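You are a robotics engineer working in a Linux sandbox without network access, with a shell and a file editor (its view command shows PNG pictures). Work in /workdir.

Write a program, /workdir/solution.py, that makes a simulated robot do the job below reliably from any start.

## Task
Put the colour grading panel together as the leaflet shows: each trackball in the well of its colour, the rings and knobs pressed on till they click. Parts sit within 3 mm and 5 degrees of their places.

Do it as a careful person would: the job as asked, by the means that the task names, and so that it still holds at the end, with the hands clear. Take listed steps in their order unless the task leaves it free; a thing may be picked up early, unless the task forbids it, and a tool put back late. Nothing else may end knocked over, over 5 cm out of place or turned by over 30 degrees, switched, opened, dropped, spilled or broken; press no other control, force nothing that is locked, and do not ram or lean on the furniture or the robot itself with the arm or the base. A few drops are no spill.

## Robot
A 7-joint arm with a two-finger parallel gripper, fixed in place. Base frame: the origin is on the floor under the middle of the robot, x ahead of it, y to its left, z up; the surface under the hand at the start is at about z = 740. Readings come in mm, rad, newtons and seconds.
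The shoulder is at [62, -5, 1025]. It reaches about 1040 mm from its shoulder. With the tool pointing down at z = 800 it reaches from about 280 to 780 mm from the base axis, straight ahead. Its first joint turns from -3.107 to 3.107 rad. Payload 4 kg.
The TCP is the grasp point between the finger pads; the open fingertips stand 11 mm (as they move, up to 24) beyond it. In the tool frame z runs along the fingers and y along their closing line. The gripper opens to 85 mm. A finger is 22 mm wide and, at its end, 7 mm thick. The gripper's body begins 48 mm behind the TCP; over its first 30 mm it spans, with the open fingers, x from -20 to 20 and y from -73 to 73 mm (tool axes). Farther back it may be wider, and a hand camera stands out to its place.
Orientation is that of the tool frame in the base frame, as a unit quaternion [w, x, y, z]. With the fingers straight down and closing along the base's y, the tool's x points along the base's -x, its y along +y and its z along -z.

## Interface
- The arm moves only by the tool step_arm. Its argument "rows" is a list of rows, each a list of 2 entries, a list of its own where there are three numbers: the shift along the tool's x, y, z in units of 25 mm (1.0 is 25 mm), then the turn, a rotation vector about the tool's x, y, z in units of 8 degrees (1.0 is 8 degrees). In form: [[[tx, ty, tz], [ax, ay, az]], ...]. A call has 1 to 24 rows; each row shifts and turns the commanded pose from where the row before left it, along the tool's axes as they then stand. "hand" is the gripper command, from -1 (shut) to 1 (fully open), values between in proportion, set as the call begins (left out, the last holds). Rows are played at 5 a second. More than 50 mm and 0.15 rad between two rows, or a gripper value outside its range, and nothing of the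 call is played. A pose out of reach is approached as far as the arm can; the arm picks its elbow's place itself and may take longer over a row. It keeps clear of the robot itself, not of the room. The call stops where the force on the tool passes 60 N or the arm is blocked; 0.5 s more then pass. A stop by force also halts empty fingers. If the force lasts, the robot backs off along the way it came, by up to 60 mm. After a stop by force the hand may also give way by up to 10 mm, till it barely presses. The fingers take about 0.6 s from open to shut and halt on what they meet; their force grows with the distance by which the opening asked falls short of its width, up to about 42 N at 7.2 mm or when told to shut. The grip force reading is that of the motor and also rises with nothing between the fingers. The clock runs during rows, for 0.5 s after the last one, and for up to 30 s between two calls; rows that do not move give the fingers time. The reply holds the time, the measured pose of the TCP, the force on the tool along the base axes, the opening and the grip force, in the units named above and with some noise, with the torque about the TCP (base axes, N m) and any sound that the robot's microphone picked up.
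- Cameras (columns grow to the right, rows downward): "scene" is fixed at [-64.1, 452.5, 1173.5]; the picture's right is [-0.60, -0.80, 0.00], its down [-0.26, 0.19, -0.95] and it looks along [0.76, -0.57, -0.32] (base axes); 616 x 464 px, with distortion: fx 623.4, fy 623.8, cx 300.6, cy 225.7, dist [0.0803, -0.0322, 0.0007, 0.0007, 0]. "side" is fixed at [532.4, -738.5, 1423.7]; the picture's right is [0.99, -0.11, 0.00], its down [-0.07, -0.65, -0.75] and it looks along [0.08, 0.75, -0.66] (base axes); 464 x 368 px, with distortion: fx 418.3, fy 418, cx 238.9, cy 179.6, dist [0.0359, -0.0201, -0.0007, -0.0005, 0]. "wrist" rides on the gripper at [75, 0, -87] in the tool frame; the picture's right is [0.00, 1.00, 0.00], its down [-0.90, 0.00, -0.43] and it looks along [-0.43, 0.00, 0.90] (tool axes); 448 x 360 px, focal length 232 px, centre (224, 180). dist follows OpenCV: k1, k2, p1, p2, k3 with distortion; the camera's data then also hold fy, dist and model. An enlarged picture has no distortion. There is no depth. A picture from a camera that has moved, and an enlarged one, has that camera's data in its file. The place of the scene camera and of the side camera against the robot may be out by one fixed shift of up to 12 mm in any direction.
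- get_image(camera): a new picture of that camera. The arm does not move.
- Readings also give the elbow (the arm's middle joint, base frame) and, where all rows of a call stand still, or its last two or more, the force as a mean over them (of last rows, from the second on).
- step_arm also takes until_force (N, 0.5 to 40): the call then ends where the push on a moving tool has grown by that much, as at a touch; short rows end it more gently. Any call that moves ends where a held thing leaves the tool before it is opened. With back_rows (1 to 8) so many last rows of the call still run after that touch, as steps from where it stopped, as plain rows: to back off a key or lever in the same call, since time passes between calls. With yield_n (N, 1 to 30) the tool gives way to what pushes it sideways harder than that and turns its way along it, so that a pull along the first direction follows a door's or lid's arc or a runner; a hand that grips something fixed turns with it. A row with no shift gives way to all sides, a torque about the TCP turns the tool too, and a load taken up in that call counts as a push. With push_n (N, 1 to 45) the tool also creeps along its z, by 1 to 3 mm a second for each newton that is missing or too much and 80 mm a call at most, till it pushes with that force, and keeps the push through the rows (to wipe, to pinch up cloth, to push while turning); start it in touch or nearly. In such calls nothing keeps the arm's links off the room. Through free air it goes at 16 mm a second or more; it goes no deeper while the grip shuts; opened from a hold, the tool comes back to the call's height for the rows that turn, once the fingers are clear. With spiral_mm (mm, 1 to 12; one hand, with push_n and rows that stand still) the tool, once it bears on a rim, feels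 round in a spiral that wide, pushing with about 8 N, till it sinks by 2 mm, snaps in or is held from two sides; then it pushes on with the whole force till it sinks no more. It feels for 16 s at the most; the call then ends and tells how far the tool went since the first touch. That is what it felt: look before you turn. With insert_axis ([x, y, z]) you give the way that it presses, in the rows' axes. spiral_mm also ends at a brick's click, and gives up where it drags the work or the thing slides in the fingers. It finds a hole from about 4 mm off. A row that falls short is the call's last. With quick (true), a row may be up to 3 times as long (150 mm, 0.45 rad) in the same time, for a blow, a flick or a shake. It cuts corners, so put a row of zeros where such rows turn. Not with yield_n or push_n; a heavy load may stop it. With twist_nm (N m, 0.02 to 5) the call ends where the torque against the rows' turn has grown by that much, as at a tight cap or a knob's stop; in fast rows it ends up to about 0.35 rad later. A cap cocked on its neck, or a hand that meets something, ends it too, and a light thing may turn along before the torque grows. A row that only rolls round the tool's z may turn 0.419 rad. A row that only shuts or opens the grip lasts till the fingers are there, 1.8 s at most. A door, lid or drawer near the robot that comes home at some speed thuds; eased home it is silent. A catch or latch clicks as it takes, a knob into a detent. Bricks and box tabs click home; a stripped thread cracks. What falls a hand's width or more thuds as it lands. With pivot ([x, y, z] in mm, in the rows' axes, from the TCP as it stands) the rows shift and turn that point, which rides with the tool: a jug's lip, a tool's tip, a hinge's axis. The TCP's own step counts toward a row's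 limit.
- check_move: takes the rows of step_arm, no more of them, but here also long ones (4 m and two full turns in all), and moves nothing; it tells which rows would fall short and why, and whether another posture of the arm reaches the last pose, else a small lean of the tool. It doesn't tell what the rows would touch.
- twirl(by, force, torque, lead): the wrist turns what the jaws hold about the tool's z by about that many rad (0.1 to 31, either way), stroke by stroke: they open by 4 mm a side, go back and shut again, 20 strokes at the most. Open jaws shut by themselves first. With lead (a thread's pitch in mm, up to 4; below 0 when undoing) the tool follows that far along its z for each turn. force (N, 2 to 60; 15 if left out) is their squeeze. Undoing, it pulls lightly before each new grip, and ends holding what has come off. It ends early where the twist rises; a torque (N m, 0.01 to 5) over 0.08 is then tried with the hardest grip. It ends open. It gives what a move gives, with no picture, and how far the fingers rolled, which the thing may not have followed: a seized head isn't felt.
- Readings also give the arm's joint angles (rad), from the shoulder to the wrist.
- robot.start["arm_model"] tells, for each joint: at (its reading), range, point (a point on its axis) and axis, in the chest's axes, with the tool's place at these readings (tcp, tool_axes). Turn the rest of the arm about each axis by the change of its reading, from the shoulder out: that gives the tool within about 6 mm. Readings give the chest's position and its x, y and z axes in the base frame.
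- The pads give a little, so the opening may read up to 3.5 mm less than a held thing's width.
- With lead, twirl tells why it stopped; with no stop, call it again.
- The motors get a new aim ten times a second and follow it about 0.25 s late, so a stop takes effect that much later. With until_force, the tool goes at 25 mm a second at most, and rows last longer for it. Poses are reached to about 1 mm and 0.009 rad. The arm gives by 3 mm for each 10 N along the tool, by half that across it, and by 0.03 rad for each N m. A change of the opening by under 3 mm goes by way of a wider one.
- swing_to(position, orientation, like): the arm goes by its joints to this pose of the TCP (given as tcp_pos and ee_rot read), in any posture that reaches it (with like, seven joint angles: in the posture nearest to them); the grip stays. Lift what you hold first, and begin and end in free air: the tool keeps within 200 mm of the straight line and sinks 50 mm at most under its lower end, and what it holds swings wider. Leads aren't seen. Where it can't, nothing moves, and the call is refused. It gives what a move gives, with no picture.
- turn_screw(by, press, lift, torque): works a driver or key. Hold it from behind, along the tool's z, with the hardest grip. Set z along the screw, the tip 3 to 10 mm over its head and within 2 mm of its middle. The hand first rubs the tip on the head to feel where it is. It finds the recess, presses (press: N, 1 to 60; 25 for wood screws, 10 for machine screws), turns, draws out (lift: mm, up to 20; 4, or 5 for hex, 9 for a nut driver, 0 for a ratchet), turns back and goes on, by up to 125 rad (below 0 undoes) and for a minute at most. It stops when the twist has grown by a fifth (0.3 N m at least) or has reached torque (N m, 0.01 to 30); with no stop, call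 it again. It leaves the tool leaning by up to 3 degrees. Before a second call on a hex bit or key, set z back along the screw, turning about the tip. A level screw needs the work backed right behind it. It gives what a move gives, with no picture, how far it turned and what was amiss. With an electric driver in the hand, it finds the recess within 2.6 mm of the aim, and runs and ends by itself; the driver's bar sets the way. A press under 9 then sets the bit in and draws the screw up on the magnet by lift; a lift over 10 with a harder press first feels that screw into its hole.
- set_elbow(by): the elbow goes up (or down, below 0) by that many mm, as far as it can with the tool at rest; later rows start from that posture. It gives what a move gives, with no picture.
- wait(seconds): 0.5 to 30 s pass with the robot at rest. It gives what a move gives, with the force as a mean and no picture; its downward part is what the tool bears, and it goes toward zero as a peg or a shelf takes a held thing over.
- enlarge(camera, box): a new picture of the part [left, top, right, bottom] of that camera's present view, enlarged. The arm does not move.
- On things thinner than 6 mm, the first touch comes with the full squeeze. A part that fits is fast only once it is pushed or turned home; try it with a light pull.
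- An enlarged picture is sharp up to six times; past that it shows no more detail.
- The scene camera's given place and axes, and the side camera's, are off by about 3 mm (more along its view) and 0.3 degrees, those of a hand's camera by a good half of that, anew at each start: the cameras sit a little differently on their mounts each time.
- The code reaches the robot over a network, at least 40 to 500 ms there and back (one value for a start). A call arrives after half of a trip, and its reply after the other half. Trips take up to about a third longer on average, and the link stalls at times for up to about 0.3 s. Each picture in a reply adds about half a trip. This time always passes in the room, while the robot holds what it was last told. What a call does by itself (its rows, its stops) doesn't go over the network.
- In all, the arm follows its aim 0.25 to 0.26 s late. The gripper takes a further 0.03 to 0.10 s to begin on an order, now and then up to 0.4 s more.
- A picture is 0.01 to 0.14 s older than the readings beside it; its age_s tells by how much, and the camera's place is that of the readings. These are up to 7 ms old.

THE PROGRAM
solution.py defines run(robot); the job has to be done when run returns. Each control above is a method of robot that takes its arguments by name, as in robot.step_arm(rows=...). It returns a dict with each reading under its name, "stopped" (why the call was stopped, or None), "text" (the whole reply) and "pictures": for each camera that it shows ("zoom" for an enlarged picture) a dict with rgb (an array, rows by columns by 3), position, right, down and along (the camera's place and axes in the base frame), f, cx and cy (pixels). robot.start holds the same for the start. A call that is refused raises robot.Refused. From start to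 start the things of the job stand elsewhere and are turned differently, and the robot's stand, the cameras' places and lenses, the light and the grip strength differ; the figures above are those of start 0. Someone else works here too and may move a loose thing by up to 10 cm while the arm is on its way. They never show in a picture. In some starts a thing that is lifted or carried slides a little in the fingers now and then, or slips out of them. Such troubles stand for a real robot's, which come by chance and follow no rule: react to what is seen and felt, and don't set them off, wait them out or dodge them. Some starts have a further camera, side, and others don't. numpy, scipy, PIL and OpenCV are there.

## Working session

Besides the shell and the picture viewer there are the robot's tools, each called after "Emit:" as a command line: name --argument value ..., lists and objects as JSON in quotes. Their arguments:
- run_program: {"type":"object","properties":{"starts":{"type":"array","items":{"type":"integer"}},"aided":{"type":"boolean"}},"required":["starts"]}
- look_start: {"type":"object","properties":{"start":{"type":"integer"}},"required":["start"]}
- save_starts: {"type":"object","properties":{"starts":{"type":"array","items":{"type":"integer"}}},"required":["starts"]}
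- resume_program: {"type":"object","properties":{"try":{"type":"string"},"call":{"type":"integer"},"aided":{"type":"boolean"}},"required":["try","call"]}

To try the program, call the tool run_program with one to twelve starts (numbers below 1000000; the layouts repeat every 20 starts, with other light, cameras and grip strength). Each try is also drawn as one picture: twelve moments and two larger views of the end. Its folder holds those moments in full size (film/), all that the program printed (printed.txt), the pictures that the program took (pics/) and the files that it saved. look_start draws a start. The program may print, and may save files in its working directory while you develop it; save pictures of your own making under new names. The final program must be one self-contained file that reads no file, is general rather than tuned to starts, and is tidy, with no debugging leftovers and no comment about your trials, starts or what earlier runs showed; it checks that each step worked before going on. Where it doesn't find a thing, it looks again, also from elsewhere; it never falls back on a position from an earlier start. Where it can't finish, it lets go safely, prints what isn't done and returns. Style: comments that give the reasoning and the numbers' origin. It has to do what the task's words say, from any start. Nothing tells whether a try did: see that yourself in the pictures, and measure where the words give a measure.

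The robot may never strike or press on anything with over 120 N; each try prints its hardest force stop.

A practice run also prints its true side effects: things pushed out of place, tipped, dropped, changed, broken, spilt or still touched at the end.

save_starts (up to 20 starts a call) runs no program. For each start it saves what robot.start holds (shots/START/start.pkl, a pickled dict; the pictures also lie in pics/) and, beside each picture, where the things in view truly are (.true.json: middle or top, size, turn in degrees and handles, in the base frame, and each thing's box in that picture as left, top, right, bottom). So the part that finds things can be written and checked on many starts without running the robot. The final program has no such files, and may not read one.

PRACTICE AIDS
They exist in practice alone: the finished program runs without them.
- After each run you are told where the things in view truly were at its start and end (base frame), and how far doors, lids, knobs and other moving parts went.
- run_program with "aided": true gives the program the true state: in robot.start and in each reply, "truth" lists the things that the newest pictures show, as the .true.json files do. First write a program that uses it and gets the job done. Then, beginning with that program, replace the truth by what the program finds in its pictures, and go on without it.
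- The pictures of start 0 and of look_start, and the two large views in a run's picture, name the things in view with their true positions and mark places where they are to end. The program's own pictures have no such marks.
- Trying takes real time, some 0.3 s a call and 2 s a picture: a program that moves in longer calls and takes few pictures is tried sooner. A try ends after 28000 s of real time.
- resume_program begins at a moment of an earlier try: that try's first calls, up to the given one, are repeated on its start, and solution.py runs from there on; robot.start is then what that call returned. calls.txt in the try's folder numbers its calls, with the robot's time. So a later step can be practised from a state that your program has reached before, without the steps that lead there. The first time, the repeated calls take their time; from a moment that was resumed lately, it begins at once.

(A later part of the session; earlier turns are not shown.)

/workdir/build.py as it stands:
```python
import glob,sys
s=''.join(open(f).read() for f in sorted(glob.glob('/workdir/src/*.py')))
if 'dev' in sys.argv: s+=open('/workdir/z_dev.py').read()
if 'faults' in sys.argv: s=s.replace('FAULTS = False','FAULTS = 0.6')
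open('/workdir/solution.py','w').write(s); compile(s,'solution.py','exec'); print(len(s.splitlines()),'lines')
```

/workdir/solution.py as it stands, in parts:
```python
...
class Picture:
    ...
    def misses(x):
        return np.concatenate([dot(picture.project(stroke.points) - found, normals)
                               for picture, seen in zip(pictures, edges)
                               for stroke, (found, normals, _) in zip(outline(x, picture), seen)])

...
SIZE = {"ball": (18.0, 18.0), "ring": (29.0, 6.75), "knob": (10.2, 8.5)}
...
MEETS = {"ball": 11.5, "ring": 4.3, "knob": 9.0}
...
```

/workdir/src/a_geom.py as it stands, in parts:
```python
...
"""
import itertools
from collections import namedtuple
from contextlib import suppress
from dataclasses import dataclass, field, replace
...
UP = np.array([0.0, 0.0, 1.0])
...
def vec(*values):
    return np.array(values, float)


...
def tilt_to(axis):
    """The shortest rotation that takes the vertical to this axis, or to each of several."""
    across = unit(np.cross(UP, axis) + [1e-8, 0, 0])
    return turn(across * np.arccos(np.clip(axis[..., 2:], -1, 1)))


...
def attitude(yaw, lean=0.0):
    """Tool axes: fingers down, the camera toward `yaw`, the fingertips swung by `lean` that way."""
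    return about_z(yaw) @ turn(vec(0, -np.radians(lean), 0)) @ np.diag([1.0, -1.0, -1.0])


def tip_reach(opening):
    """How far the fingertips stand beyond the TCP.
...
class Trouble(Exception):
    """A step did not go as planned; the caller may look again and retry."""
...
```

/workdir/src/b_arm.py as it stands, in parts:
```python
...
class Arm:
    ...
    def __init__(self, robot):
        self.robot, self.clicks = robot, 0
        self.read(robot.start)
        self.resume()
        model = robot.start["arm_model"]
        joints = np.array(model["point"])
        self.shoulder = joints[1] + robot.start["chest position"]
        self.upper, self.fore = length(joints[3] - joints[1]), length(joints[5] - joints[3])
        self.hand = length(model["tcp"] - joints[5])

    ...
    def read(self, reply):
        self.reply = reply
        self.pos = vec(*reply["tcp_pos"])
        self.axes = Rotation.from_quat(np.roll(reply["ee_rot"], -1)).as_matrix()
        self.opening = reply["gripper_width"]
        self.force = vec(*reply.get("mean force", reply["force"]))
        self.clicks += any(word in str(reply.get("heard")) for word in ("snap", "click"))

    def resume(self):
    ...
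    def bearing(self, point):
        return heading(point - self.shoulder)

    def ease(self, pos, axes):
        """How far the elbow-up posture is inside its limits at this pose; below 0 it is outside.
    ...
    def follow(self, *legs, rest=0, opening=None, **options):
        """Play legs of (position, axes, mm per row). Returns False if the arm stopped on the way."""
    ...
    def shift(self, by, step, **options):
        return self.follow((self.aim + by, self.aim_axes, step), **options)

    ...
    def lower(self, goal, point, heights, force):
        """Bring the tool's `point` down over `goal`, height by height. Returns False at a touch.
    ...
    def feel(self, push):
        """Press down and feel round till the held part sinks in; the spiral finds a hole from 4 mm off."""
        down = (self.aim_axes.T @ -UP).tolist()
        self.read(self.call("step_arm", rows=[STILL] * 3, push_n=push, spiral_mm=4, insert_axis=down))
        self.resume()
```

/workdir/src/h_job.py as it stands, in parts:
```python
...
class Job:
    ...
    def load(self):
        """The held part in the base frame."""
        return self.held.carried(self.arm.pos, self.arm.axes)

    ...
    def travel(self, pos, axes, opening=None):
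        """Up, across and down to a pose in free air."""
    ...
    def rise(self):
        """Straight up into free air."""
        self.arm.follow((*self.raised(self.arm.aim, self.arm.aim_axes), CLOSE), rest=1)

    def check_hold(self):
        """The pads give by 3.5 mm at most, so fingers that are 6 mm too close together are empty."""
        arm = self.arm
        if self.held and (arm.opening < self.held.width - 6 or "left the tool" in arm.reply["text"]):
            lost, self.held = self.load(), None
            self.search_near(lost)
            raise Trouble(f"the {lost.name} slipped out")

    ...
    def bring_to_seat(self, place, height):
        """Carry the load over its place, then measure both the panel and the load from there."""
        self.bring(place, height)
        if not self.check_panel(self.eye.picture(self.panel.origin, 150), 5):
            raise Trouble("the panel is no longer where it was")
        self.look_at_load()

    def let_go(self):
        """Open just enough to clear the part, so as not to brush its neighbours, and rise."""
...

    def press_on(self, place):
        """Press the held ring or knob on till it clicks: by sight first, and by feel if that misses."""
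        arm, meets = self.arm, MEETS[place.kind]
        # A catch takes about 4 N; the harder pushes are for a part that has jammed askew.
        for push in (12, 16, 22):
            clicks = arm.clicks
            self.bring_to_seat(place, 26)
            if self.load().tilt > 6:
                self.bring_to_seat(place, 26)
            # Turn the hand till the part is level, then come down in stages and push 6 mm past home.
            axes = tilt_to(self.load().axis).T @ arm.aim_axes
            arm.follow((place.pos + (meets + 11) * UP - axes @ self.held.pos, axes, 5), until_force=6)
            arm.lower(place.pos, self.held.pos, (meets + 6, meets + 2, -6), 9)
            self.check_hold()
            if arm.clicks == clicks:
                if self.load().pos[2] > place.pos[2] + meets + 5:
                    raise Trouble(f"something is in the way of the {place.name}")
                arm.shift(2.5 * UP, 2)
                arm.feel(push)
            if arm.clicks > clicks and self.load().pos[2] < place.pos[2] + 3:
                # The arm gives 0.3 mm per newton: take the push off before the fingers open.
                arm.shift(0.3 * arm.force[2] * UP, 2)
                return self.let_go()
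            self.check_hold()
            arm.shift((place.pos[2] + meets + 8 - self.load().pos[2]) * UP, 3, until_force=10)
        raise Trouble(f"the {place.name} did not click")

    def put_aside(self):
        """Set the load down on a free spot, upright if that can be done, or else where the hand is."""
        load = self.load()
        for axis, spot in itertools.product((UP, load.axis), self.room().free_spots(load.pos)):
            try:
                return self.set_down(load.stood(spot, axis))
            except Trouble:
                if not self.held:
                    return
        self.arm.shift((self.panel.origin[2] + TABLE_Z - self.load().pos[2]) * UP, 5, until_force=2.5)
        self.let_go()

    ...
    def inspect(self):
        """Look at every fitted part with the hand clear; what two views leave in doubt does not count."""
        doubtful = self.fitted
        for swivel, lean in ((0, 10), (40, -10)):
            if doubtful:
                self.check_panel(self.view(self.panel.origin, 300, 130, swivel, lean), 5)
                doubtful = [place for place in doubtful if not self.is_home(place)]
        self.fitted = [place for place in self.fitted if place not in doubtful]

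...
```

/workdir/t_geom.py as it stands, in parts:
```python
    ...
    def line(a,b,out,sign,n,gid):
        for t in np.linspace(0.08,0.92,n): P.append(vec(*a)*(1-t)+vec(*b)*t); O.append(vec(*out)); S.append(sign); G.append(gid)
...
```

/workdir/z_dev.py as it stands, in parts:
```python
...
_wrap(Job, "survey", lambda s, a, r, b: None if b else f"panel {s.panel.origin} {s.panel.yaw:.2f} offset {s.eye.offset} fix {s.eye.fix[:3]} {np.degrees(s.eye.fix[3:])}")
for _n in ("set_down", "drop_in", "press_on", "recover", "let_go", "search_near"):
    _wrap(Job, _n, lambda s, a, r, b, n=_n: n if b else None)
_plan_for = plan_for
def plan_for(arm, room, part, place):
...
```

```bash
cd /workdir && cp -r src v/src_v4 && grep -n "\.force\|clicks" src/*.py && python - <<'E'
import re
p='src/b_arm.py'; s=open(p).read()
s=s.replace('''        self.robot, self.clicks = robot, 0
''','''        self.robot = robot
        # Whether the last catch that was heard took, and whether any has ever come undone.
        self.caught = self.popped = False
''')
s=s.replace('''        self.force = vec(*reply.get("mean force", reply["force"]))
        self.clicks += any(word in str(reply.get("heard")) for word in ("snap", "click"))
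''','''        for sound in re.findall("snap|click|pop", str(reply.get("heard"))):
            self.caught = sound != "pop"
            self.popped |= sound == "pop"
''')
open(p,'w').write(s)
p='src/a_geom.py'; s=open(p).read()
s=s.replace("import itertools\n","import itertools\nimport re\n")
open(p,'w').write(s)
p='src/h_job.py'; s=open(p).read()
a=s.index('    def press_on(self, place):'); b=s.index('    def put_aside(self):')
s=s[:a]+'''    def seat(self, place, push):
        """Push the held ring or knob onto its seat: by sight first, and by feel if that misses. True if it is down."""
        arm, meets = self.arm, MEETS[place.kind]

        def height():
            self.check_hold()
            return self.load().pos[2] - place.pos[2]

        def down():
            # The catch takes from about 3 mm over home; a part on its seat's rim stands 2.5 mm higher at least.
            return height() < (4 if arm.caught else 2)

        self.bring_to_seat(place, 26)
        if self.load().tilt > 6:
            self.bring_to_seat(place, 26)
        # Turn the hand till the part is level, then come down in stages and push 6 mm past home.
        arm.caught, axes = False, tilt_to(self.load().axis).T @ arm.aim_axes
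        arm.follow((place.pos + (meets + 11) * UP - axes @ self.held.pos, axes, 5), until_force=6)
        arm.lower(place.pos, self.held.pos, (meets + 6, meets + 2, -6), 9)
        if height() > meets + 5:
            raise Trouble(f"something is in the way of the {place.name}")
        if not down():
            arm.shift(2.5 * UP, 2)
        if not arm.caught and not down():
            arm.feel(push)
        if down():
            return True
        arm.shift((meets + 8 - height()) * UP, 3, until_force=10)
        return False

    def press_top(self, place):
        """Press a seated part with the fingertips: shut on a knob's cap, or astride the ball on a ring."""
        arm, opening = self.arm, 40 if place.kind == "ring" else 0
        # With the hand leaning, the fingertips' lower edge bears on the part's middle line.
        top, edge = place.pos + SIZE[place.kind][1] * UP, vec(-11, 0, tip_reach(opening))
        poses = [(top + 25 * UP - axes @ edge, axes) for lean in (10, 20, 30)
                 for axes in [attitude(arm.bearing(top), lean)]]
        self.travel(*max(poses, key=lambda pose: min(arm.ease(*pose), 0.7)), opening=opening)
        arm.lower(top, edge, (14, 7, -8), 14)
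        self.rise()

    def press_on(self, place):
        """Press the held ring or knob on till it clicks, and let it go."""
        arm = self.arm
        # A catch takes about 4 N; the harder pushes are for a part that has jammed askew.
        if not any(self.seat(place, push) for push in (12, 16, 22)):
            raise Trouble(f"the {place.name} does not go on")
        # The pads draw back as they open, which could undo the catch. So 4 N of push stay on meanwhile;
        # the arm gives 0.3 mm per newton.
        arm.shift(0.3 * (arm.reply["force"][2] - 4) * UP, 2)
        part = self.let_go()
        if not arm.caught:
            self.press_top(place)
        if not arm.caught:
            raise Trouble(f"the {place.name} did not click")
        return part

'''+s[b:]
s=s.replace('''        """Look at every fitted part with the hand clear; what two views leave in doubt does not count."""
        doubtful = self.fitted
''','''        """Look at every fitted part with the hand clear; what two views leave in doubt does not count."""
        # The microphone does not tell which catch has come undone, so then all are pressed once more.
        for place in self.fitted:
            if self.arm.popped and place.kind != "ball":
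                self.press_top(place)
        doubtful = self.fitted
''')
open(p,'w').write(s)
s=open('z_dev.py').read()
s=s.replace('"press_on", "recover"','"press_on", "press_top", "recover"')
s=s.replace('''_plan_for = plan_for''','''NOPUSH = False
if NOPUSH:
    def _seat(self, place, push):
        arm, meets = self.arm, MEETS[place.kind]
        self.bring_to_seat(place, 26)
        arm.caught, axes = False, tilt_to(self.load().axis).T @ arm.aim_axes
        arm.follow((place.pos + (meets + 11) * UP - axes @ self.held.pos, axes, 5), until_force=6)
        arm.lower(place.pos, self.held.pos, (meets + 6, meets + 2, 5.5), 3)
        arm.reply["force"] = [0, 0, 4]; arm.popped = True
        return True
    _real_seat = Job.seat; _done = []
    def _either(self, place, push):
        if place in _done: return _real_seat(self, place, push)
        _done.append(place); return _seat(self, place, push)
    Job.seat = _either
_plan_for = plan_for''',1)
open('z_dev.py','w').write(s)
s=open('build.py').read()
s=s.replace("open('/workdir/solution.py','w')","if 'nopush' in sys.argv: s=s.replace('NOPUSH = False','NOPUSH = True')\nopen('/workdir/solution.py','w')")
open('build.py','w').write(s)
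E
python build.py dev nopush; awk 'length>120' src/*.py; cat dev.py | head -40
```

```text
src/b_arm.py:12:        self.robot, self.clicks = robot, 0
src/b_arm.py:32:        self.force = vec(*reply.get("mean force", reply["force"]))
src/b_arm.py:33:        self.clicks += any(word in str(reply.get("heard")) for word in ("snap", "click"))
src/h_job.py:319:        """Press the held ring or knob on till it clicks: by sight first, and by feel if that misses."""
src/h_job.py:323:            clicks = arm.clicks
src/h_job.py:332:            if arm.clicks == clicks:
src/h_job.py:337:            if arm.clicks > clicks and self.load().pos[2] < place.pos[2] + 3:
src/h_job.py:339:                arm.shift(0.3 * arm.force[2] * UP, 2)
1660 lines
import glob,pickle,sys,os,time
exec(''.join(open(f).read() for f in sorted(glob.glob('/workdir/src/*.py'))))
from mont import mont
def data(k): return pickle.load(open(glob.glob(f'/workdir/runs/01[01]_start{k}/data.pkl')[0],'rb'))
KS=[0,1,2,3,5,6,7,8,10,12,13,14,15,16,17,18]
np.set_printoptions(precision=2,suppress=True,linewidth=170)
CAL=pickle.load(open('/workdir/cal.pkl','rb')) if os.path.exists('/workdir/cal.pkl') else None
def cal(k): o,y,f=CAL[k]; return Panel(o,y),f
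def truths(D):
    seen=[]
    for s in D['shots'][::-1]:
        for t in s['truth']:
            if 'size' in t and t['size'][0]<100 and all(np.linalg.norm(vec(*t['centre'])-q['centre'])>8 for q in seen) and sum(q['name']==t['name'] for q in seen)<{'panel knob':4,'trackball ring':3}.get(t['name'],1): seen.append(t)
    return seen
def draw(pic,strokes,gamma=0.6,up=1):
    im=np.ascontiguousarray((255*(pic.data['rgb'][...,::-1]/255.)**gamma).astype(np.uint8))
    if up!=1: im=cv2.resize(im,None,fx=up,fy=up,interpolation=cv2.INTER_CUBIC)
    for s in strokes:
        for u,v in zip(pic.project(s.points),np.broadcast_to(s.seen,len(s.points))):
            if v and np.abs(u).max()<3000: cv2.circle(im,tuple(((u*up-0.5)*16).astype(int).tolist()),10,(0,255,255),-1,cv2.LINE_AA,4)
    return im
```

```bash
cd /workdir && python - <<'E'
p='src/h_job.py'; s=open(p).read()
s=s.replace('''            arm.shift(2.5 * UP, 2)
        if not arm.caught and not down():
            arm.feel(push)
''','''            arm.shift(2.5 * UP, 2)
            if not arm.caught:
                arm.feel(push)
''')
open(p,'w').write(s)
E
python build.py dev nopush; for d in runs/01[578]_start*; do k=${d##*start}; echo "$((k%20)) $(grep -h '^panel' $d/log.txt | cut -c1-22)"; done | sort -n | awk '!s[$1]++'
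```

```text
1660 lines
0 panel [685.2 -19.5 779
1 panel [685.1  30.3 779
2 panel [434.6 380.  779
3 panel [584.8 -69.8 778
4 panel [685.  -19.2 779
5 panel [585.2 -69.6 780
6 panel [584.5  29.9 779
7 panel [ 634.9 -119.8  
8 panel [635.5 -70.1 779
9 panel [585.   30.2 778
10 panel [ 584.8 -120.3  
11 panel [685.2  29.8 779
12 panel [ 734.9 -120.5  
13 panel [685.   30.5 778
14 panel [684.2 -20.4 778
15 panel [635.2 -19.8 778
16 panel [735.2 -19.6 779
17 panel [ 635.  -169.4  
18 panel [ 584.7 -119.9  
19 panel [684.9 -70.  778
```

Emit:
run_program --starts '[2,12,64,17]'

```text
start 2: the program ran to its end; ended at 455 s after 301 calls; force stops 0; side effects: none; picture: runs/019_start2/film.png
truly, at the start (base frame, mm): blue trackball middle [223.0, 529.0, 758.0], turned 6.0 degrees; green trackball middle [291.0, 627.0, 769.0], turned 133.0 degrees; red trackball middle [568.0, 433.0, 758.0], turned -102.0 degrees; trackball ring middle [287.0, 210.0, 758.0], turned 148.0 degrees; trackball ring middle [496.0, 82.0, 758.0], turned -100.0 degrees; trackball ring middle [267.0, 77.0, 755.0], turned -106.0 degrees; panel knob middle [360.0, 636.0, 760.0], turned -174.0 degrees; panel knob middle [523.0, 549.0, 760.0], turned -32.0 degrees; panel knob middle [311.0, 288.0, 760.0], turned -87.0 degrees; panel knob middle [296.0, 514.0, 760.0], turned -43.0 degrees; panel parts board middle [390.0, 380.0, 761.0], turned -90.0 degrees
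truly, at the end (base frame, mm): blue trackball middle [405.0, 465.0, 784.0], turned 31.0 degrees; green trackball middle [406.0, 380.0, 784.0], turned 113.0 degrees; red trackball middle [405.0, 295.0, 784.0], turned 148.0 degrees; trackball ring middle [405.0, 465.0, 786.0], turned -164.0 degrees; trackball ring middle [405.0, 380.0, 786.0], turned -60.0 degrees; trackball ring middle [405.0, 295.0, 786.0], turned -86.0 degrees; panel knob middle [477.0, 275.0, 790.0], turned 147.0 degrees; panel knob middle [477.0, 485.0, 790.0], turned -29.0 degrees; panel knob middle [477.0, 345.0, 790.0], turned -104.0 degrees; panel knob middle [477.0, 415.0, 790.0], turned -63.0 degrees; grading panel middle [435.0, 380.0, 771.0], turned -90.0 degrees; panel parts board middle [390.0, 380.0, 761.0], turned -90.0 degrees; grading panel leaflet middle [725.0, 441.0, 873.0], turned -95.0 degrees
[151] Trying again: the fingers missed the ring.
[452] The panel is together.

start 12: the program ran to its end; ended at 444 s after 310 calls; force stops 0; side effects: none; picture: runs/019_start12/film.png
truly, at the start (base frame, mm): blue trackball middle [529.0, -9.0, 758.0], turned -77.0 degrees; green trackball middle [558.0, -222.0, 769.0], turned 152.0 degrees; red trackball middle [711.0, 146.0, 769.0], turned 180.0 degrees; trackball ring middle [585.0, -416.0, 758.0], turned -74.0 degrees; trackball ring middle [770.0, -416.0, 758.0], turned 1.0 degrees; trackball ring middle [847.0, -328.0, 754.0], turned 159.0 degrees; panel knob middle [615.0, -265.0, 760.0], turned 40.0 degrees; panel knob middle [587.0, -158.0, 760.0], turned -67.0 degrees; panel knob middle [571.0, 143.0, 760.0], turned -80.0 degrees; panel knob middle [766.0, 83.0, 760.0], turned 141.0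 degrees
truly, at the end (base frame, mm): blue trackball middle [705.0, -35.0, 784.0], turned -79.0 degrees; green trackball middle [706.0, -120.0, 784.0], turned 160.0 degrees; red trackball middle [706.0, -205.0, 784.0], turned 70.0 degrees; trackball ring middle [705.0, -120.0, 786.0], turned -44.0 degrees; trackball ring middle [705.0, -35.0, 786.0], turned 32.0 degrees; trackball ring middle [705.0, -205.0, 786.0], turned 179.0 degrees; panel knob middle [777.0, -155.0, 790.0], turned 61.0 degrees; panel knob middle [777.0, -85.0, 790.0], turned -57.0 degrees; panel knob middle [777.0, -225.0, 790.0], turned -121.0 degrees; panel knob middle [777.0, -15.0, 790.0], turned 131.0 degrees; grading panel middle [735.0, -120.0, 771.0], turned -90.0 degrees; panel parts board middle [690.0, -120.0, 761.0], turned -90.0 degrees; grading panel leaflet middle [985.0, -48.0, 873.0], turned -83.0 degrees
[442] The panel is together.

start 64: the program ran to its end; ended at 502 s after 319 calls; force stops 0; side effects: none; picture: runs/019_start64/film.png
truly, at the start (base frame, mm): blue trackball middle [777.0, 161.0, 769.0], turned -161.0 degrees; green trackball middle [569.0, 154.0, 769.0], turned -44.0 degrees; red trackball middle [475.0, 129.0, 758.0], turned -34.0 degrees; trackball ring middle [519.0, -206.0, 758.0], turned 133.0 degrees; trackball ring middle [647.0, -281.0, 758.0], turned -154.0 degrees; trackball ring middle [537.0, -92.0, 758.0], turned 156.0 degrees; panel knob middle [547.0, 213.0, 760.0], turned 42.0 degrees; panel knob middle [486.0, 37.0, 750.0], turned 94.0 degrees; panel knob middle [554.0, -298.0, 760.0], turned 170.0 degrees; panel knob middle [481.0, -295.0, 749.0], turned -23.0 degrees
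truly, at the end (base frame, mm): blue trackball middle [655.0, 65.0, 784.0], turned -151.0 degrees; green trackball middle [655.0, -20.0, 784.0], turned -64.0 degrees; red trackball middle [656.0, -105.0, 784.0], turned -54.0 degrees; trackball ring middle [655.0, -20.0, 786.0], turned 152.0 degrees; trackball ring middle [655.0, -105.0, 786.0], turned -74.0 degrees; trackball ring middle [655.0, 65.0, 786.0], turned 178.0 degrees; panel knob middle [727.0, 85.0, 790.0], turned 112.0 degrees; panel knob middle [727.0, -125.0, 790.0], turned -72.0 degrees; panel knob middle [727.0, 15.0, 790.0], turned -159.0 degrees; panel knob middle [727.0, -55.0, 790.0], turned -23.0 degrees; grading panel middle [685.0, -20.0, 771.0], turned -90.0 degrees; panel parts board middle [640.0, -20.0, 761.0], turned -90.0 degrees; grading panel leaflet middle [957.0, -35.0, 873.0], turned -82.0 degrees
[498] The panel is together.

start 17: the program ran to its end; ended at 480 s after 311 calls; force stops 0; side effects: none; picture: runs/019_start17/film.png
truly, at the start (base frame, mm): blue trackball middle [547.0, 76.0, 769.0], turned -120.0 degrees; green trackball middle [676.0, 103.0, 769.0], turned -14.0 degrees; red trackball middle [478.0, 123.0, 769.0], turned -2.0 degrees; trackball ring middle [513.0, -408.0, 758.0], turned 89.0 degrees; trackball ring middle [446.0, -320.0, 757.0], turned 50.0 degrees; trackball ring middle [745.0, -384.0, 754.0], turned 33.0 degrees; panel knob middle [471.0, 68.0, 760.0], turned 3.0 degrees; panel knob middle [755.0, -9.0, 749.0], turned 70.0 degrees; panel knob middle [425.0, -204.0, 749.0], turned 0.0 degrees; panel knob middle [431.0, -112.0, 750.0], turned -82.0 degrees; panel parts board middle [590.0, -170.0, 761.0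], turned -90.0 degrees; grading panel middle [635.0, -170.0, 771.0], turned -90.0 degrees
truly, at the end (base frame, mm): blue trackball middle [605.0, -85.0, 784.0], turned -160.0 degrees; green trackball middle [606.0, -170.0, 784.0], turned -44.0 degrees; red trackball middle [605.0, -255.0, 784.0], turned -42.0 degrees; trackball ring middle [605.0, -170.0, 786.0], turned 108.0 degrees; trackball ring middle [605.0, -85.0, 786.0], turned 68.0 degrees; trackball ring middle [605.0, -255.0, 786.0], turned 70.0 degrees; panel knob middle [677.0, -205.0, 790.0], turned -27.0 degrees; panel knob middle [677.0, -65.0, 790.0], turned 60.0 degrees; panel knob middle [677.0, -135.0, 790.0], turned 12.0 degrees; panel knob middle [677.0, -275.0, 790.0], turned 168.0 degrees; grading panel middle [635.0, -170.0, 771.0], turned -90.0 degrees; panel parts board middle [590.0, -170.0, 761.0], turned -90.0 degrees; grading panel leaflet middle [923.0, -273.0, 873.0], turned -90.0 degrees
[477] The panel is together.
```

```bash
cd /workdir && for k in 2 12 64 17; do echo "== $k"; awk '/^===== fit/{print $3,$4,$5} /^let_go|^press_top/{printf "%s ",$1; p=1} /snap|pop|thud/{print "   ",substr($0,1,110)}' runs/019_start$k/log.txt | grep -v "^let_go *$" | cut -c1-150 | tail -22; done; grep -A12 -m1 press_top runs/019_start12/log.txt | cut -c1-170
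```

```text
== 2
blue ball[-30. 85.
let_go green ball[-30. 0.
let_go red ball[-30. -85.
let_go ring[-30. 85. 7.]
let_go press_top       #112 t188 step_ 11 {'until_force': 14} [-25.8  91.2  36.5] y54 l10 F[-3.1 -2.4 11.1] w41.2 snap 
ring[-30. 0. 7.]
let_go press_top       #135 t221 step_ 11 {'until_force': 14} [-25.6   5.   36.2] y48 l10 F[-1.7 -2.8 12.3] w41.2 snap 
ring[-30. -85. 7.]
let_go press_top       #158 t256 step_ 10 {'until_force': 14} [-25.  -80.2  35.5] y41 l10 F[-0.2  0.1  0.6] w54.1 snap stopped in r
knob[ 42. 105.
let_go press_top       #181 t290 step_ 10 {'until_force': 14} [ 46.5 110.3  44.4] y50 l10 F[-1.2 -0.7  9. ] w0.0 snap 
knob[42. 35. 11.5]
let_go press_top       #206 t323 step_ 10 {'until_force': 14} [47.2 40.4 44.3] y45 l10 F[-2.3 -2.2  9.2] w0.0 snap 
knob[ 42. -35.
let_go press_top       #230 t356 step_ 11 {'until_force': 14} [ 47.3 -30.1  44.3] y40 l10 F[-1.8 -1.4 11.6] w0.0 snap 
knob[ 42. -105.
let_go press_top       #253 t391 step_ 11 {'until_force': 14} [  47.3 -101.6   44.4] y33 l10 F[-0.4 -1.1  2.7] w0.0 snap stopped in
press_top press_top press_top press_top press_top press_top press_top 
== 12
blue ball[-30. 85.
let_go green ball[-30. -0.
let_go red ball[-30. -85.
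let_go ring[-30. 85. 7.]
let_go let_go press_top       #114 t183 step_ 11 {'until_force': 14} [-22.6  84.9  37.6] y-3 l10 F[-3.1 -1.  11.1] w41.2 snap 
ring[-30. -0. 7.]
let_go press_top       #137 t214 step_ 11 {'until_force': 14} [-22.5   0.1  37.6] y-10 l10 F[-3.4  1.5  9. ] w40.7 snap 
ring[-30. -85. 7.]
let_go press_top       #161 t244 step_ 11 {'until_force': 14} [-22.9 -87.2  37.8] y-18 l10 F[-0.5  0.1  8.7] w40.4 snap 
knob[ 42. 105.
let_go press_top       #187 t282 step_ 11 {'until_force': 14} [ 48.5 104.   45.4] y-1 l10 F[-4.6 -0.9 10.4] w0.0 snap 
knob[42. 35. 11.5]
let_go press_top       #213 t314 step_ 10 {'until_force': 14} [49.1 34.5 45.5] y-6 l10 F[-1.5 -1.7  9. ] w0.1 snap 
knob[ 42. -35.
let_go press_top       #236 t346 step_ 12 {'until_force': 14} [ 48.8 -36.7  45.4] y-12 l10 F[-1.4 -0.3 10.3] w0.0 snap 
knob[ 42. -105.
let_go press_top       #262 t384 step_ 10 {'until_force': 14} [  43.1 -106.3   46.3] y-17 l20 F[-2.8  0.3  7.5] w0.0 snap 
press_top press_top press_top press_top press_top press_top press_top 
== 64
blue ball[-30. 85.
let_go green ball[-30. 0.
let_go red ball[-30. -85.
let_go ring[-30. 85. 7.]
let_go press_top       #101 t169 step_ 10 {'until_force': 14} [-22.3  85.9  37.3] y7 l10 F[-2.5 -0.8  9.3] w41.0 snap 
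ring[-30. 0. 7.]
let_go press_top       #125 t204 step_ 11 {'until_force': 14} [-22.8  -0.1  38. ] y-2 l10 F[-1.3 -1.5  1.8] w40.2 snap stopped in r
ring[-30. -85. 7.]
let_go press_top       #149 t240 step_ 11 {'until_force': 14} [-22.8 -87.8  37.5] y-9 l10 F[-3.8 -0.7  9.6] w40.9 snap 
knob[ 42. 105.
let_go press_top       #175 t278 step_ 11 {'until_force': 14} [ 48.7 106.1  45.2] y8 l10 F[-0.6 -0.9  9.2] w0.0 snap 
knob[42. 35. 11.5]
let_go let_go press_top       #220 t360 step_ 11 {'until_force': 14} [49.4 34.  45.2] y1 l10 F[-2.9 -0.3  8.9] w0.3 snap 
knob[ 42. -35.
let_go press_top       #246 t398 step_ 10 {'until_force': 14} [ 49.6 -35.1  45.3] y-4 l10 F[-1.4 -0.3  8.7] w0.1 snap 
knob[ 42. -105.
let_go press_top       #271 t435 step_ 10 {'until_force': 14} [  47.4 -106.4   45.1] y-10 l10 F[-4.8  0.5 10.2] w0.0 snap 
press_top press_top press_top press_top press_top press_top press_top 
== 17
blue ball[-30. 85.
let_go green ball[-30. 0.
let_go red ball[-30. -85.
let_go ring[-30. 85. 7.]
let_go press_top       #101 t168 step_ 12 {'until_force': 14} [-23.1  84.2  38.1] y-8 l10 F[-1.   1.1  1.9] w40.1 snap stopped in r
ring[-30. 0. 7.]
let_go press_top       #126 t202 step_ 11 {'until_force': 14} [-23.3  -2.4  38. ] y-17 l10 F[-0.7  0.1  3.4] w39.8 snap stopped in 
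ring[-30. -85. 7.]
let_go press_top       #149 t236 step_ 10 {'until_force': 14} [-23.3 -88.7  37.9] y-24 l10 F[-2.7  2.6 12.4] w40.8 snap 
knob[ 42. 105.
let_go press_top       #172 t271 step_ 10 {'until_force': 14} [ 49.4 104.2  45.6] y-5 l10 F[-1.5  0.8  8.9] w0.0 snap 
knob[42. 35. 11.5]
let_go let_go press_top       #214 t346 step_ 11 {'until_force': 14} [48.4 33.8 45.6] y-12 l10 F[-3.4  0.5 12.4] w0.1 snap 
knob[ 42. -35.
let_go press_top       #237 t380 step_ 11 {'until_force': 14} [ 49.2 -37.   45.4] y-18 l10 F[-2.3 -0.1  9.4] w0.0 snap 
knob[ 42. -105.
let_go press_top       #263 t417 step_ 10 {'until_force': 14} [  48.9 -107.6   45.6] y-24 l10 F[-1.7  1.5  8.8] w0.0 snap 
press_top press_top press_top press_top press_top press_top press_top 
press_top
  #111 t178 step_ 3 {'hand': -0.06} [-23.1  84.6  63.7] y-3 l10 F[-0.6 -0.2  0.6] w40.2  
  #112 t179 step_ 3 {'until_force': 14} [-23.8  84.6  50.6] y-3 l10 F[-0.4 -0.6 -0.2] w40.2  
  #113 t180 step_ 2 {'until_force': 14} [-21.8  83.5  46.1] y-3 l10 F[-0.8 -0.8 -0.1] w40.2  
  #114 t183 step_ 11 {'until_force': 14} [-22.6  84.9  37.6] y-3 l10 F[-3.1 -1.  11.1] w41.2 snap 
  #115 t185 step_ 5  [-22.9  84.   60.2] y-3 l10 F[-0.8  0.3 -0.1] w40.5  
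===== fit ring[-30.  -0.   7.] t0 h0 s0.00
plan 0.0 held[ 0.   0.  15.6] lean0.0 roll0.0 s0.00 slack 7 slide [0. 0. 0.] pick [-149.8 -296.    -5.7] goal ring[-30.  -0.   7.] t0 h0 s0.00 0.1s
  #116 t188 step_ 12 {'hand': 0.69} [-150.4 -295.    56. ] y-40 l0 F[-0.1  0.5  0.6] w72.3  
look_at ring[-149.8 -296.   -21.2] t0 h-30 s0.83
  #117 pic 27
 -> ring[-149.6 -295.6  -21.2] t0 h-41 s0.79
plan 0.0 held[ 0.   0.  15.6] lean0.0 roll0.0 s0.00 slack 7 slide [0. 0. 0.] pick [-149.6 -295.6   -5.7] goal ring[-30.  -0.   7.] t0 h0 s0.00 0.1s
```

```bash
cd /workdir && grep -B22 -A8 "missed the ring" runs/019_start2/log.txt | cut -c1-190; grep -B4 -A3 "#158 " runs/019_start2/log.txt | cut -c1-260
```

```text
let_go
  #75 t136 step_ 2 {'hand': 0.06} [-29.8 -84.3  28.3] y40 l0 F[ 0.1 -0.4  0.6] w45.2  
  #76 t137 step_ 5  [-30.2 -84.4  58.1] y40 l0 F[-0.3 -0.4 -0.4] w45.2  
  #77 pic 22
is_home True
===== fit ring[-30.  85.   7.] t0 h0 s0.00
plan 0.7 held[ 0.   0.  15.6] lean0.0 roll0.0 s0.00 slack 7 slide [0. 0. 0.] pick [-148.  -170.2   -5.7] goal ring[-30.  85.   7.] t0 h0 s0.00 0.2s
  #78 t139 step_ 5 {'hand': 0.69} [-148.6 -170.9   58.1] y40 l0 F[0.  0.5 0.5] w71.9  
look_at ring[-148.  -170.2  -21.3] t0 h93 s0.86
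  #79 pic 23
 -> ring[-147.8 -170.2  -21.2] t0 h-138 s0.86
plan 0.7 held[ 0.   0.  15.6] lean0.0 roll0.0 s0.00 slack 7 slide [0. 0. 0.] pick [-147.8 -170.2   -5.7] goal ring[-30.  85.   7.] t0 h0 s0.00 0.2s
  #80 t141 step_ 2 {'hand': 0.69} [-148.3 -170.3   35.6] y40 l0 F[ 0.  -0.7  0.5] w71.9  
  #81 t142 step_ 3 {'until_force': 6} [-147.1 -170.1   25. ] y40 l0 F[-0.5 -0.7 -0.5] w71.9  
  #82 t144 step_ 3 {'until_force': 6} [-147.6 -170.1   10.1] y40 l0 F[ 0.8 -0.1 -0.8] w71.9  
  #83 t145 step_ 4 {'until_force': 6} [-147.9 -169.9   -5.6] y40 l0 F[ 0.1 -0.9  0. ] w71.9  
  #84 t147 step_ 2 {'hand': -1.0} [-147.7 -169.7   -4.8] y40 l0 F[1.1 0.8 1.6] w0.0  
  #85 t148 step_ 2 {'hand': 0.69} [-147.8 -169.9   -5.3] y40 l0 F[-0.4 -0.6 -0.5] w72.6  
search_near
  #86 t151 step_ 9 {'hand': 1.0} [-183.6 -202.5  203.7] y44 l10 F[-0.4 -0.6 -0.1] w85.2  
  #87 pic 24
loose ring[  61.5 -298.6  -21.3] t0 h-65 s0.79; ring[-168.1 -303.2  -24.2] t17 h-107 s0.78; knob[ 88.3 168.7 -19.5] t0 h169 s0.98; knob[-74.3 255.7 -19.5] t0 h-164 s0.96; knob[-138.6  133.7 
PRINT Trying again: the fingers missed the ring.
recover
  #88 t153 step_ 2  [-183.6 -202.4  203.5] y44 l10 F[-0.3  0.  -0.3] w85.2  
  #89 t155 step_ 7 {'hand': 1.0} [-35.  -33.9 230.6] y46 l10 F[-0.1 -0.2  0.3] w85.2  
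  #90 pic 25
track [ 0.3 -0.6  0. ] -0.03 s1.00
plan 1.3 held[ 0.   0.  15.6] lean0.0 roll0.0 s0.00 slack 7 slide [0. 0. 0.] pick [-118.1 -252.8   -5.7] goal ring[-30.  85.   7.] t0 h0 s0.00 0.4s
  #91 t158 step_ 9 {'hand': 0.69} [-116.9 -253.4   57.3] y10 l0 F[0.4 0.  0.8] w72.4  
look_at ring[-118.1 -252.8  -21.3] t0 h-78 s0.82
press_top
  #155 t250 step_ 5 {'hand': -0.06} [-24.5 -79.8  64. ] y41 l10 F[-0.4 -1.3  0.5] w40.4  
  #156 t251 step_ 3 {'until_force': 14} [-25.1 -81.5  51.2] y41 l10 F[-0.9 -0.2 -0.9] w40.4  
  #157 t252 step_ 2 {'until_force': 14} [-24.9 -80.   44.9] y41 l10 F[-0.2  0.   0.1] w40.4  
  #158 t256 step_ 10 {'until_force': 14} [-25.  -80.2  35.5] y41 l10 F[-0.2  0.1  0.6] w54.1 snap stopped in row 10: the force on the tool changed by as much as was asked; the commanded pose now lies on the row's line, as far along as the tool got
  #159 t257 step_ 4  [-24.7 -80.4  59.9] y41 l10 F[0.9 0.3 0. ] w40.0  
===== fit knob[ 42.  105.   11.5] t0 h0 s0.00
plan 0.6 held[-6.   0.  19.4] lean10.0 roll0.0 s0.00 slack 7 slide [0. 0. 0.] pick [ 89.9 170.7   0.7] goal knob[ 42.  105.   11.5] t0 h0 s0.00 0.6s
```

```bash
cd /workdir && ls -la e*.py && ls runs | tr '\n' ' ' | cut -c1-1500; echo; grep -l "pull\|captive\|post" e*.py; for d in runs/00*_start0 runs/01*_start0; do echo "== $d"; head -c 1500 $d/printed.txt; done 2>/dev/null | cut -c1-220 | tail -70
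```

```text
-rw-r--r-- 1 agent agent 1117 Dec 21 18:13 e1.py
-rw-r--r-- 1 agent agent  560 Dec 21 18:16 e2.py
-rw-r--r-- 1 agent agent 1482 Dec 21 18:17 e3.py
-rw-r--r-- 1 agent agent 2287 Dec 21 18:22 e4.py
-rw-r--r-- 1 agent agent 1180 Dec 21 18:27 e5.py
-rw-r--r-- 1 agent agent 2114 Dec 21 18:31 e6.py
-rw-r--r-- 1 agent agent 2226 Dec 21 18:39 e7.py
002_start4 003_start4 004_start0 004_start5 005_start0 006_start0 007_start0 008_start4 009_start4 010_start12 010_start16 010_start2 010_start3 011_start0 011_start1 011_start10 011_start13 011_start14 011_start15 011_start17 011_start18 011_start5 011_start6 011_start7 011_start8 012_start1 012_start7 013_start0 013_start10 013_start12 013_start13 013_start15 013_start16 013_start17 013_start2 013_start3 013_start4 013_start5 013_start9 014_start11 014_start19 015_start21 015_start22 015_start27 015_start29 015_start32 015_start38 016_start22 016_start23 016_start25 016_start30 016_start32 016_start35 017_start40 017_start43 017_start44 017_start45 017_start46 017_start48 017_start50 017_start53 017_start54 017_start55 017_start56 017_start57 018_start61 018_start62 018_start63 018_start64 018_start67 018_start69 018_start71 018_start72 018_start73 018_start75 018_start78 018_start79 019_start12 019_start17 019_start2 019_start64 

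e5.py
== runs/004_start0
[{'name': 'blue trackball', 'centre': [568.0, 109.0, 769.0], 'size': [36.0, 36.0, 36.0], 'yaw': 110.0, 'tilt': 0, 'foot_top_z': [751.0, 787.0]}, {'name': 'green trackball', 'centre': [698.0, 237.0, 769.0], 'size': [36.0,
== runs/006_start0
== runs/007_start0
== runs/011_start0
== runs/013_start0
[219] Left: a ring is threaded on a closed handle of the board.
[514] Not done: ring
```

```bash
cd /workdir && cat e5.py; echo ------; tail -20 runs/005_start0/solution.py | cut -c1-200; echo -----; for r in 005 006 007; do echo == $r; tail -25 runs/${r}_start0/solution.py | cut -c1-200; ls runs/${r}_start0; done; cat runs/005_start0/printed.txt | cut -c1-200 | tail -30
```

```text
def run(robot):
    a=Arm(robot)
    a.swing(a.p,ori(0))
    # panel pictures from straight above
    for i,(x,y) in enumerate([(650,65),(650,-20),(650,-105),(735,75),(735,-20),(735,-115)]):
        R=ori(0,25.5); c=A(x,y,779+170); a.go(c-R@A(75,0,-87),R,still=1); a.zoom([224-100,180-80,224+100,180+80],name=f'top{i}')
    a.go([700,-20,830],ori(0,-15)); zoomat(a,[738,13,785],30,'shaftlow'); zoomat(a,[738,-53,785],30,'shaftlow2')
    a.go([640,-20,825],ori(0,-15)); zoomat(a,[655,-20,779],50,'welllow')
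    a.go([640,-100,860],ori(0,0))
    # threaded ring
    B=A(691,-311,758)
    for k,yaw in enumerate([-90,-30,30]):
        a.go(B+[0,0,80],ori(yaw,0),still=1); a.show(); zoomat(a,B+[-10,0,5],60,f'thr{k}')
    a.go(B+[0,0,80],ori(0,0),hand=0.75); a.go(B+[0,0,50],still=1); a.go(B+[0,0,14],step=5,until_force=6); a.show('at ring'); a.hand(0); a.show('grip')
    zoomat(a,B,80,'thr3'); print(a.near(B))
    a.go(a.cp+[0,0,3]); a.show('lift')
    a.go(a.cp+[40,-25,0],step=3,until_force=10); a.show('pull'); zoomat(a,a.p-[0,0,14],80,'thr4'); print(a.near(a.p))
    a.go(a.cp+[0,0,40],step=3,until_force=10); a.show('up'); zoomat(a,a.p-[0,0,14],80,'thr5'); print(a.near(a.p))
------
    for i in range(4):
        a.take(robot.step_arm(rows=[[[0,0.5/25,0],[0,0,0]]])); a.show('+0.5y')
    a.go([691,-311,860],DOWN); a.show('far'); print(a.o['text'])
    a.go([691,-311,860],DOWN); a.show('far'); 
    zoomat(a,[691,-311,760],60,'h0')
    a.go([691,-311,850],Rz(-50)@DOWN); a.show('far'); print(a.o['text'])
    zoomat(a,[691,-311,760],60,'h1')
    a.go([660,-308,850],DOWN,hand=-1); a.show('closed')
    a.go([660,-308,850],DOWN); a.show('closed')
    a.pic(name='closed')
    o=a.go([660,-308,770],DOWN,step=5,until_force=4); a.show('handle'); print(o['text'])
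    a.pic(name='closed2'); a.pic('side',name='side2')
    a.go([660,-308,850],DOWN)
    for nm,P in [('board',[590,-220,751]),('panel',[700,-60,778]),('well',[660,-20,770]),('shaft',[735,13,790])]:
        a.go([P[0],P[1],850],DOWN); a.go([P[0],P[1],P[2]+40],DOWN); a.go([P[0],P[1],P[2]+40],DOWN); a.show('above')
        o=a.go([P[0],P[1],P[2]],DOWN,step=2,until_force=3); a.show(nm)
        a.take(robot.wait(seconds=0.5)); a.show('wait')
        a.go([P[0],P[1],850],DOWN)
    for P in [[840,-30,770],[850,-330,770],[870,-20,770],[830,200,770],[770,-420,770]]:
        o=robot.check_move(rows=a.rows(P,DOWN,step=200)); print(P,o['text'])
-----
== 005
    Z=[[0,0,0],[0,0,0]]
    for i in range(3):
        a.take(robot.step_arm(rows=[Z]*2)); a.show('still')
    for i in range(3):
        a.go([600,0,900],DOWN); a.show('again')
    for i in range(4):
        a.take(robot.step_arm(rows=[[[0,0.5/25,0],[0,0,0]]])); a.show('+0.5y')
    a.go([691,-311,860],DOWN); a.show('far'); print(a.o['text'])
    a.go([691,-311,860],DOWN); a.show('far'); 
    zoomat(a,[691,-311,760],60,'h0')
    a.go([691,-311,850],Rz(-50)@DOWN); a.show('far'); print(a.o['text'])
    zoomat(a,[691,-311,760],60,'h1')
    a.go([660,-308,850],DOWN,hand=-1); a.show('closed')
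    a.go([660,-308,850],DOWN); a.show('closed')
    a.pic(name='closed')
    o=a.go([660,-308,770],DOWN,step=5,until_force=4); a.show('handle'); print(o['text'])
    a.pic(name='closed2'); a.pic('side',name='side2')
    a.go([660,-308,850],DOWN)
    for nm,P in [('board',[590,-220,751]),('panel',[700,-60,778]),('well',[660,-20,770]),('shaft',[735,13,790])]:
        a.go([P[0],P[1],850],DOWN); a.go([P[0],P[1],P[2]+40],DOWN); a.go([P[0],P[1],P[2]+40],DOWN); a.show('above')
        o=a.go([P[0],P[1],P[2]],DOWN,step=2,until_force=3); a.show(nm)
        a.take(robot.wait(seconds=0.5)); a.show('wait')
        a.go([P[0],P[1],850],DOWN)
    for P in [[840,-30,770],[850,-330,770],[870,-20,770],[830,200,770],[770,-420,770]]:
        o=robot.check_move(rows=a.rows(P,DOWN,step=200)); print(P,o['text'])
calls.txt
closed.pkl
closed.png
closed2.pkl
closed2.png
film
film.png
h0.pkl
h0.png
h1.pkl
h1.png
log.txt
pics
printed.txt
side2.pkl
side2.png
solution.py
== 006
    a.go(w+[0,0,50]); a.go(w+[0,0,30]); a.show()
    a.go(w+[0,0,5],step=2,until_force=4); a.show('ball down'); zoomat(a,a.p+[0,0,-10],70,'ballin'); print(a.near(a.p))
    a.hand(50); a.go(w+[0,0,70]); zoomat(a,w,60,'ballin2'); print(a.near(w))
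    # ring
    B=A(551,-179,758)
    a.go(B+[0,0,80],hand=0.8); a.go(B+[0,0,14]); a.show('at ring'); a.hand(0); a.show('grip')
    a.go(B+[0,0,80]); a.show('lift'); zoomat(a,a.p+[0,0,-14],90,'ringheld'); print(a.near(a.p))
    a.go(w+[0,0,60]); a.go(w+[0,0,35]); a.show()
    a.go(w+[0,0,15],step=1,until_force=4); a.show('ring down'); zoomat(a,a.p+[0,0,-14],90,'ringon'); print(a.near(a.p-[0,0,14]))
    for i in range(10):
        a.go(a.cp-[0,0,1.5],still=2); a.show('push')
        if a.o['force'][2]>40: break
    zoomat(a,a.p+[0,0,-14],90,'ringon2'); print(a.near(a.p-[0,0,14]))
    a.hand(75); a.go(w+[0,0,70]); zoomat(a,w,70,'ringon3'); print(a.near(w+[0,0,9]))
    # knob
    B=A(517,164,760); s=A(735,13,779)
    a.go(B+[0,0,90],hand=0); a.go(B+[0,0,20]); a.show('at knob'); a.hand(0); a.show('grip')
    a.go(B+[0,0,90]); a.show('lift'); zoomat(a,a.p+[0,0,-20],40,'knobheld'); print(a.near(a.p))
    a.go(s+[0,0,70]); a.go(s+[0,0,46]); a.show(); zoomat(a,a.p+[0,0,-28],40,'knobover')
    a.go(s+[0,0,25],step=1,until_force=4); a.show('knob down'); zoomat(a,a.p+[0,0,-20],40,'knobon'); print(a.near(a.p-[0,0,20]))
    for i in range(14):
        a.go(a.cp-[0,0,1.5],still=2); a.show('push')
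        if a.o['force'][2]>35: break
    zoomat(a,a.p+[0,0,-20],40,'knobon2'); print(a.near(a.p-[0,0,20]))
    a.hand(40); a.go(s+[0,0,70]); zoomat(a,s,40,'knobon3'); print(a.near(s+[0,0,9]))
ballheld.pkl
ballheld.png
ballin.pkl
ballin.png
ballin2.pkl
ballin2.png
calls.txt
film
film.png
handle.pkl
handle.png
knobheld.pkl
knobheld.png
knobon.pkl
knobon.png
knobon2.pkl
knobon2.png
knobon3.pkl
knobon3.png
knobover.pkl
knobover.png
log.txt
panel.pkl
panel.png
pics
printed.txt
ringheld.pkl
ringheld.png
ringon.pkl
ringon.png
ringon2.pkl
ringon2.png
ringon3.pkl
ringon3.png
solution.py
== 007
        t=min(T,key=lambda t:np.linalg.norm(A(*t['centre'])-P)); return t['name'],t['centre'],t['tilt'],t['foot_top_z']
def proj(c,P):
    d=np.asarray(P,float)-c['position']; z=d@c['along']
    return np.stack([c['cx']+c['f']*(d@c['right'])/z,c['cy']+c.get('fy',c['f'])*(d@c['down'])/z],-1)
def zoomat(a,P,r,name=None):
    u=proj(a.cam(),P); u=np.clip(u,[r*448/360,r],[448-r*448/360,360-r])
    return a.zoom([u[0]-r*448/360,u[1]-r,u[0]+r*448/360,u[1]+r],name=name)
def run(robot):
    a=Arm(robot)
    a.swing(a.p,ori(0))
    # panel pictures from straight above
    for i,(x,y) in enumerate([(650,65),(650,-20),(650,-105),(735,75),(735,-20),(735,-115)]):
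        R=ori(0,25.5); c=A(x,y,779+170); a.go(c-R@A(75,0,-87),R,still=1); a.zoom([224-100,180-80,224+100,180+80],name=f'top{i}')
    a.go([700,-20,830],ori(0,-15)); zoomat(a,[738,13,785],30,'shaftlow'); zoomat(a,[738,-53,785],30,'shaftlow2')
    a.go([640,-20,825],ori(0,-15)); zoomat(a,[655,-20,779],50,'welllow')
    a.go([640,-100,860],ori(0,0))
    # threaded ring
    B=A(691,-311,758)
    for k,yaw in enumerate([-90,-30,30]):
        a.go(B+[0,0,80],ori(yaw,0),still=1); a.show(); zoomat(a,B+[-10,0,5],60,f'thr{k}')
    a.go(B+[0,0,80],ori(0,0),hand=0.75); a.go(B+[0,0,50],still=1); a.go(B+[0,0,14],step=5,until_force=6); a.show('at ring'); a.hand(0); a.show('grip')
    zoomat(a,B,80,'thr3'); print(a.near(B))
    a.go(a.cp+[0,0,3]); a.show('lift')
    a.go(a.cp+[40,-25,0],step=3,until_force=10); a.show('pull'); zoomat(a,a.p-[0,0,14],80,'thr4'); print(a.near(a.p))
    a.go(a.cp+[0,0,40],step=3,until_force=10); a.show('up'); zoomat(a,a.p-[0,0,14],80,'thr5'); print(a.near(a.p))
calls.txt
film
film.png
log.txt
pics
printed.txt
shaftlow.pkl
shaftlow.png
shaftlow2.pkl
shaftlow2.png
solution.py
thr0.pkl
thr0.png
thr1.pkl
thr1.png
thr2.pkl
thr2.png
thr3.pkl
thr3.png
thr4.pkl
thr4.png
thr5.pkl
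thr5.png
top0.pkl
top0.png
top1.pkl
top1.png
top2.pkl
top2.png
top3.pkl
top3.png
top4.pkl
top4.png
top5.pkl
top5.png
welllow.pkl
welllow.png
```

```bash
cd /workdir && for k in 40 46 48 54; do echo == $k; grep -n -B8 "PRINT Giving" runs/017_start$k/log.txt | cut -c1-170; done; cat t_show.py
```

```text
== 40
173-let_go
174-  #117 t183 step_ 2 {'hand': 0.58} [-29.5  -0.1  22.6] y0 l1 F[ 0.5  0.5 -0.3] w67.1  
175-  #118 t184 step_ 5  [-29.8  -0.9  58.3] y0 l1 F[-0.1  0.9  1.2] w67.1  
176-===== fit ring[-30. -85.   7.] t0 h0 s0.00
177-  #119 t187 step_ 8 {'hand': 1.0} [ -43.4 -268.5   70.3] y-26 l10 F[ 0.4  0.1 -0.2] w85.3  
178-look_at ring[   6.1 -291.   -21.3] t0 h-93 s0.76
179-  #120 pic 29
180- -> ring[   6.4 -291.2  -21.2] t0 h9 s0.67
181:PRINT Giving up: a ring is threaded on a closed handle of the board.
== 46
176-let_go
177-  #120 t184 step_ 2 {'hand': 0.58} [-30.    0.3  22.3] y-0 l0 F[-0.2 -1.   0.7] w66.7  
178-  #121 t185 step_ 5  [-29.3   0.2  58.7] y-0 l0 F[-0.5 -0.1 -0.2] w66.7  
179-===== fit ring[-30. -85.   7.] t0 h0 s0.00
180-  #122 t188 step_ 9 {'hand': 1.0} [-141.8 -268.5   69.3] y-31 l10 F[ 0.  -0.2  0.5] w84.9  
181-look_at ring[ -95.9 -295.8  -21.3] t0 h-84 s0.80
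182-  #123 pic 29
183- -> ring[ -95.8 -295.9  -21.2] t0 h8 s0.64
184:PRINT Giving up: a ring is threaded on a closed handle of the board.
== 48
175-let_go
176-  #119 t212 step_ 2 {'hand': 0.58} [-29.    0.6  24.8] y-30 l19 F[0.6 0.4 0.1] w67.5  
177-  #120 t214 step_ 6  [-28.6   0.3  63.2] y-30 l19 F[ 0.3  0.1 -0.2] w67.5  
178-===== fit ring[-30. -85.   7.] t0 h0 s0.00
179-  #121 t216 step_ 9 {'hand': 1.0} [-133.8 -267.7   68.3] y-37 l10 F[ 0.  -0.2  0.3] w85.3  
180-look_at ring[ -88.9 -298.6  -18. ] t6 h146 s0.78
181-  #122 pic 29
182- -> ring[ -89.  -298.8  -21.2] t0 h48 s0.67
183:PRINT Giving up: a ring is threaded on a closed handle of the board.
== 54
183-let_go
184-  #124 t235 step_ 2 {'hand': 0.58} [-28.8   0.7  23.2] y0 l1 F[ 0.   0.5 -0.6] w67.3  
185-  #125 t237 step_ 5  [-28.9   0.8  57.7] y0 l1 F[ 0.   0.4 -0.4] w67.3  
186-===== fit ring[-30. -85.   7.] t0 h0 s0.00
187-  #126 t240 step_ 9 {'hand': 1.0} [-135.8 -271.    70.7] y-31 l10 F[ 0.5 -1.4 -0.5] w85.5  
188-look_at ring[ -90.7 -298.9  -21.2] t0 h-77 s0.78
189-  #127 pic 31
190- -> ring[ -90.9 -298.5  -21.2] t0 h-55 s0.73
191:PRINT Giving up: a ring is threaded on a closed handle of the board.
from dev import *
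def load(run,k):
    D=pickle.load(open(f'/workdir/runs/{run}_start{k}/data.pkl','rb')); return D,Panel(*D['panel']),D['fix']
def show(run,k,ids,out='v/show.png',cols=3):
    D,P,fix=load(run,k); ims=[]
    for i in ids:
        s=D['pics'][i]; pic=Picture(s['pic'],fix)
        st=[]
        if s['held']:
            h=Part(**s['held']).carried(s['pos'],s['axes']); st=h.outline(pic.eye)
        im=draw(pic,st); cv2.putText(im,str(i),(5,20),0,0.7,(0,0,255),2); ims.append(im)
    while len(ims)%cols: ims.append(ims[0]*0)
    cv2.imwrite(out,np.vstack([np.hstack([cv2.resize(m,ims[0].shape[1::-1]) for m in ims[i:i+cols]]) for i in range(0,len(ims),cols)]))
if __name__=='__main__':
    show(sys.argv[1],sys.argv[2],[int(a) for a in sys.argv[3:]])
import json
def things(k):
    out=[]
    for f in sorted(glob.glob(f'/workdir/shots/{k%20}/pics/*.true.json')):
        J=json.load(open(f)); J=J if isinstance(J,list) else J['things']
        out+=[t for t in J if 'centre' in t and not any(t['name']==q['name'] and t['centre']==q['centre'] for q in out)]
    return out
def true_panel(k):
    T=things(k)
    if k%20 in (6,7,8,12): T=[t for s in data(k%20)['shots'] for t in s['truth']]
    for t in T:
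        if t['name']=='grading panel': return vec(*t['centre'][:2],779)
    return vec(*[t for t in T if t['name']=='panel parts board'][0]['centre'][:2],779)+[45,0,0]
```

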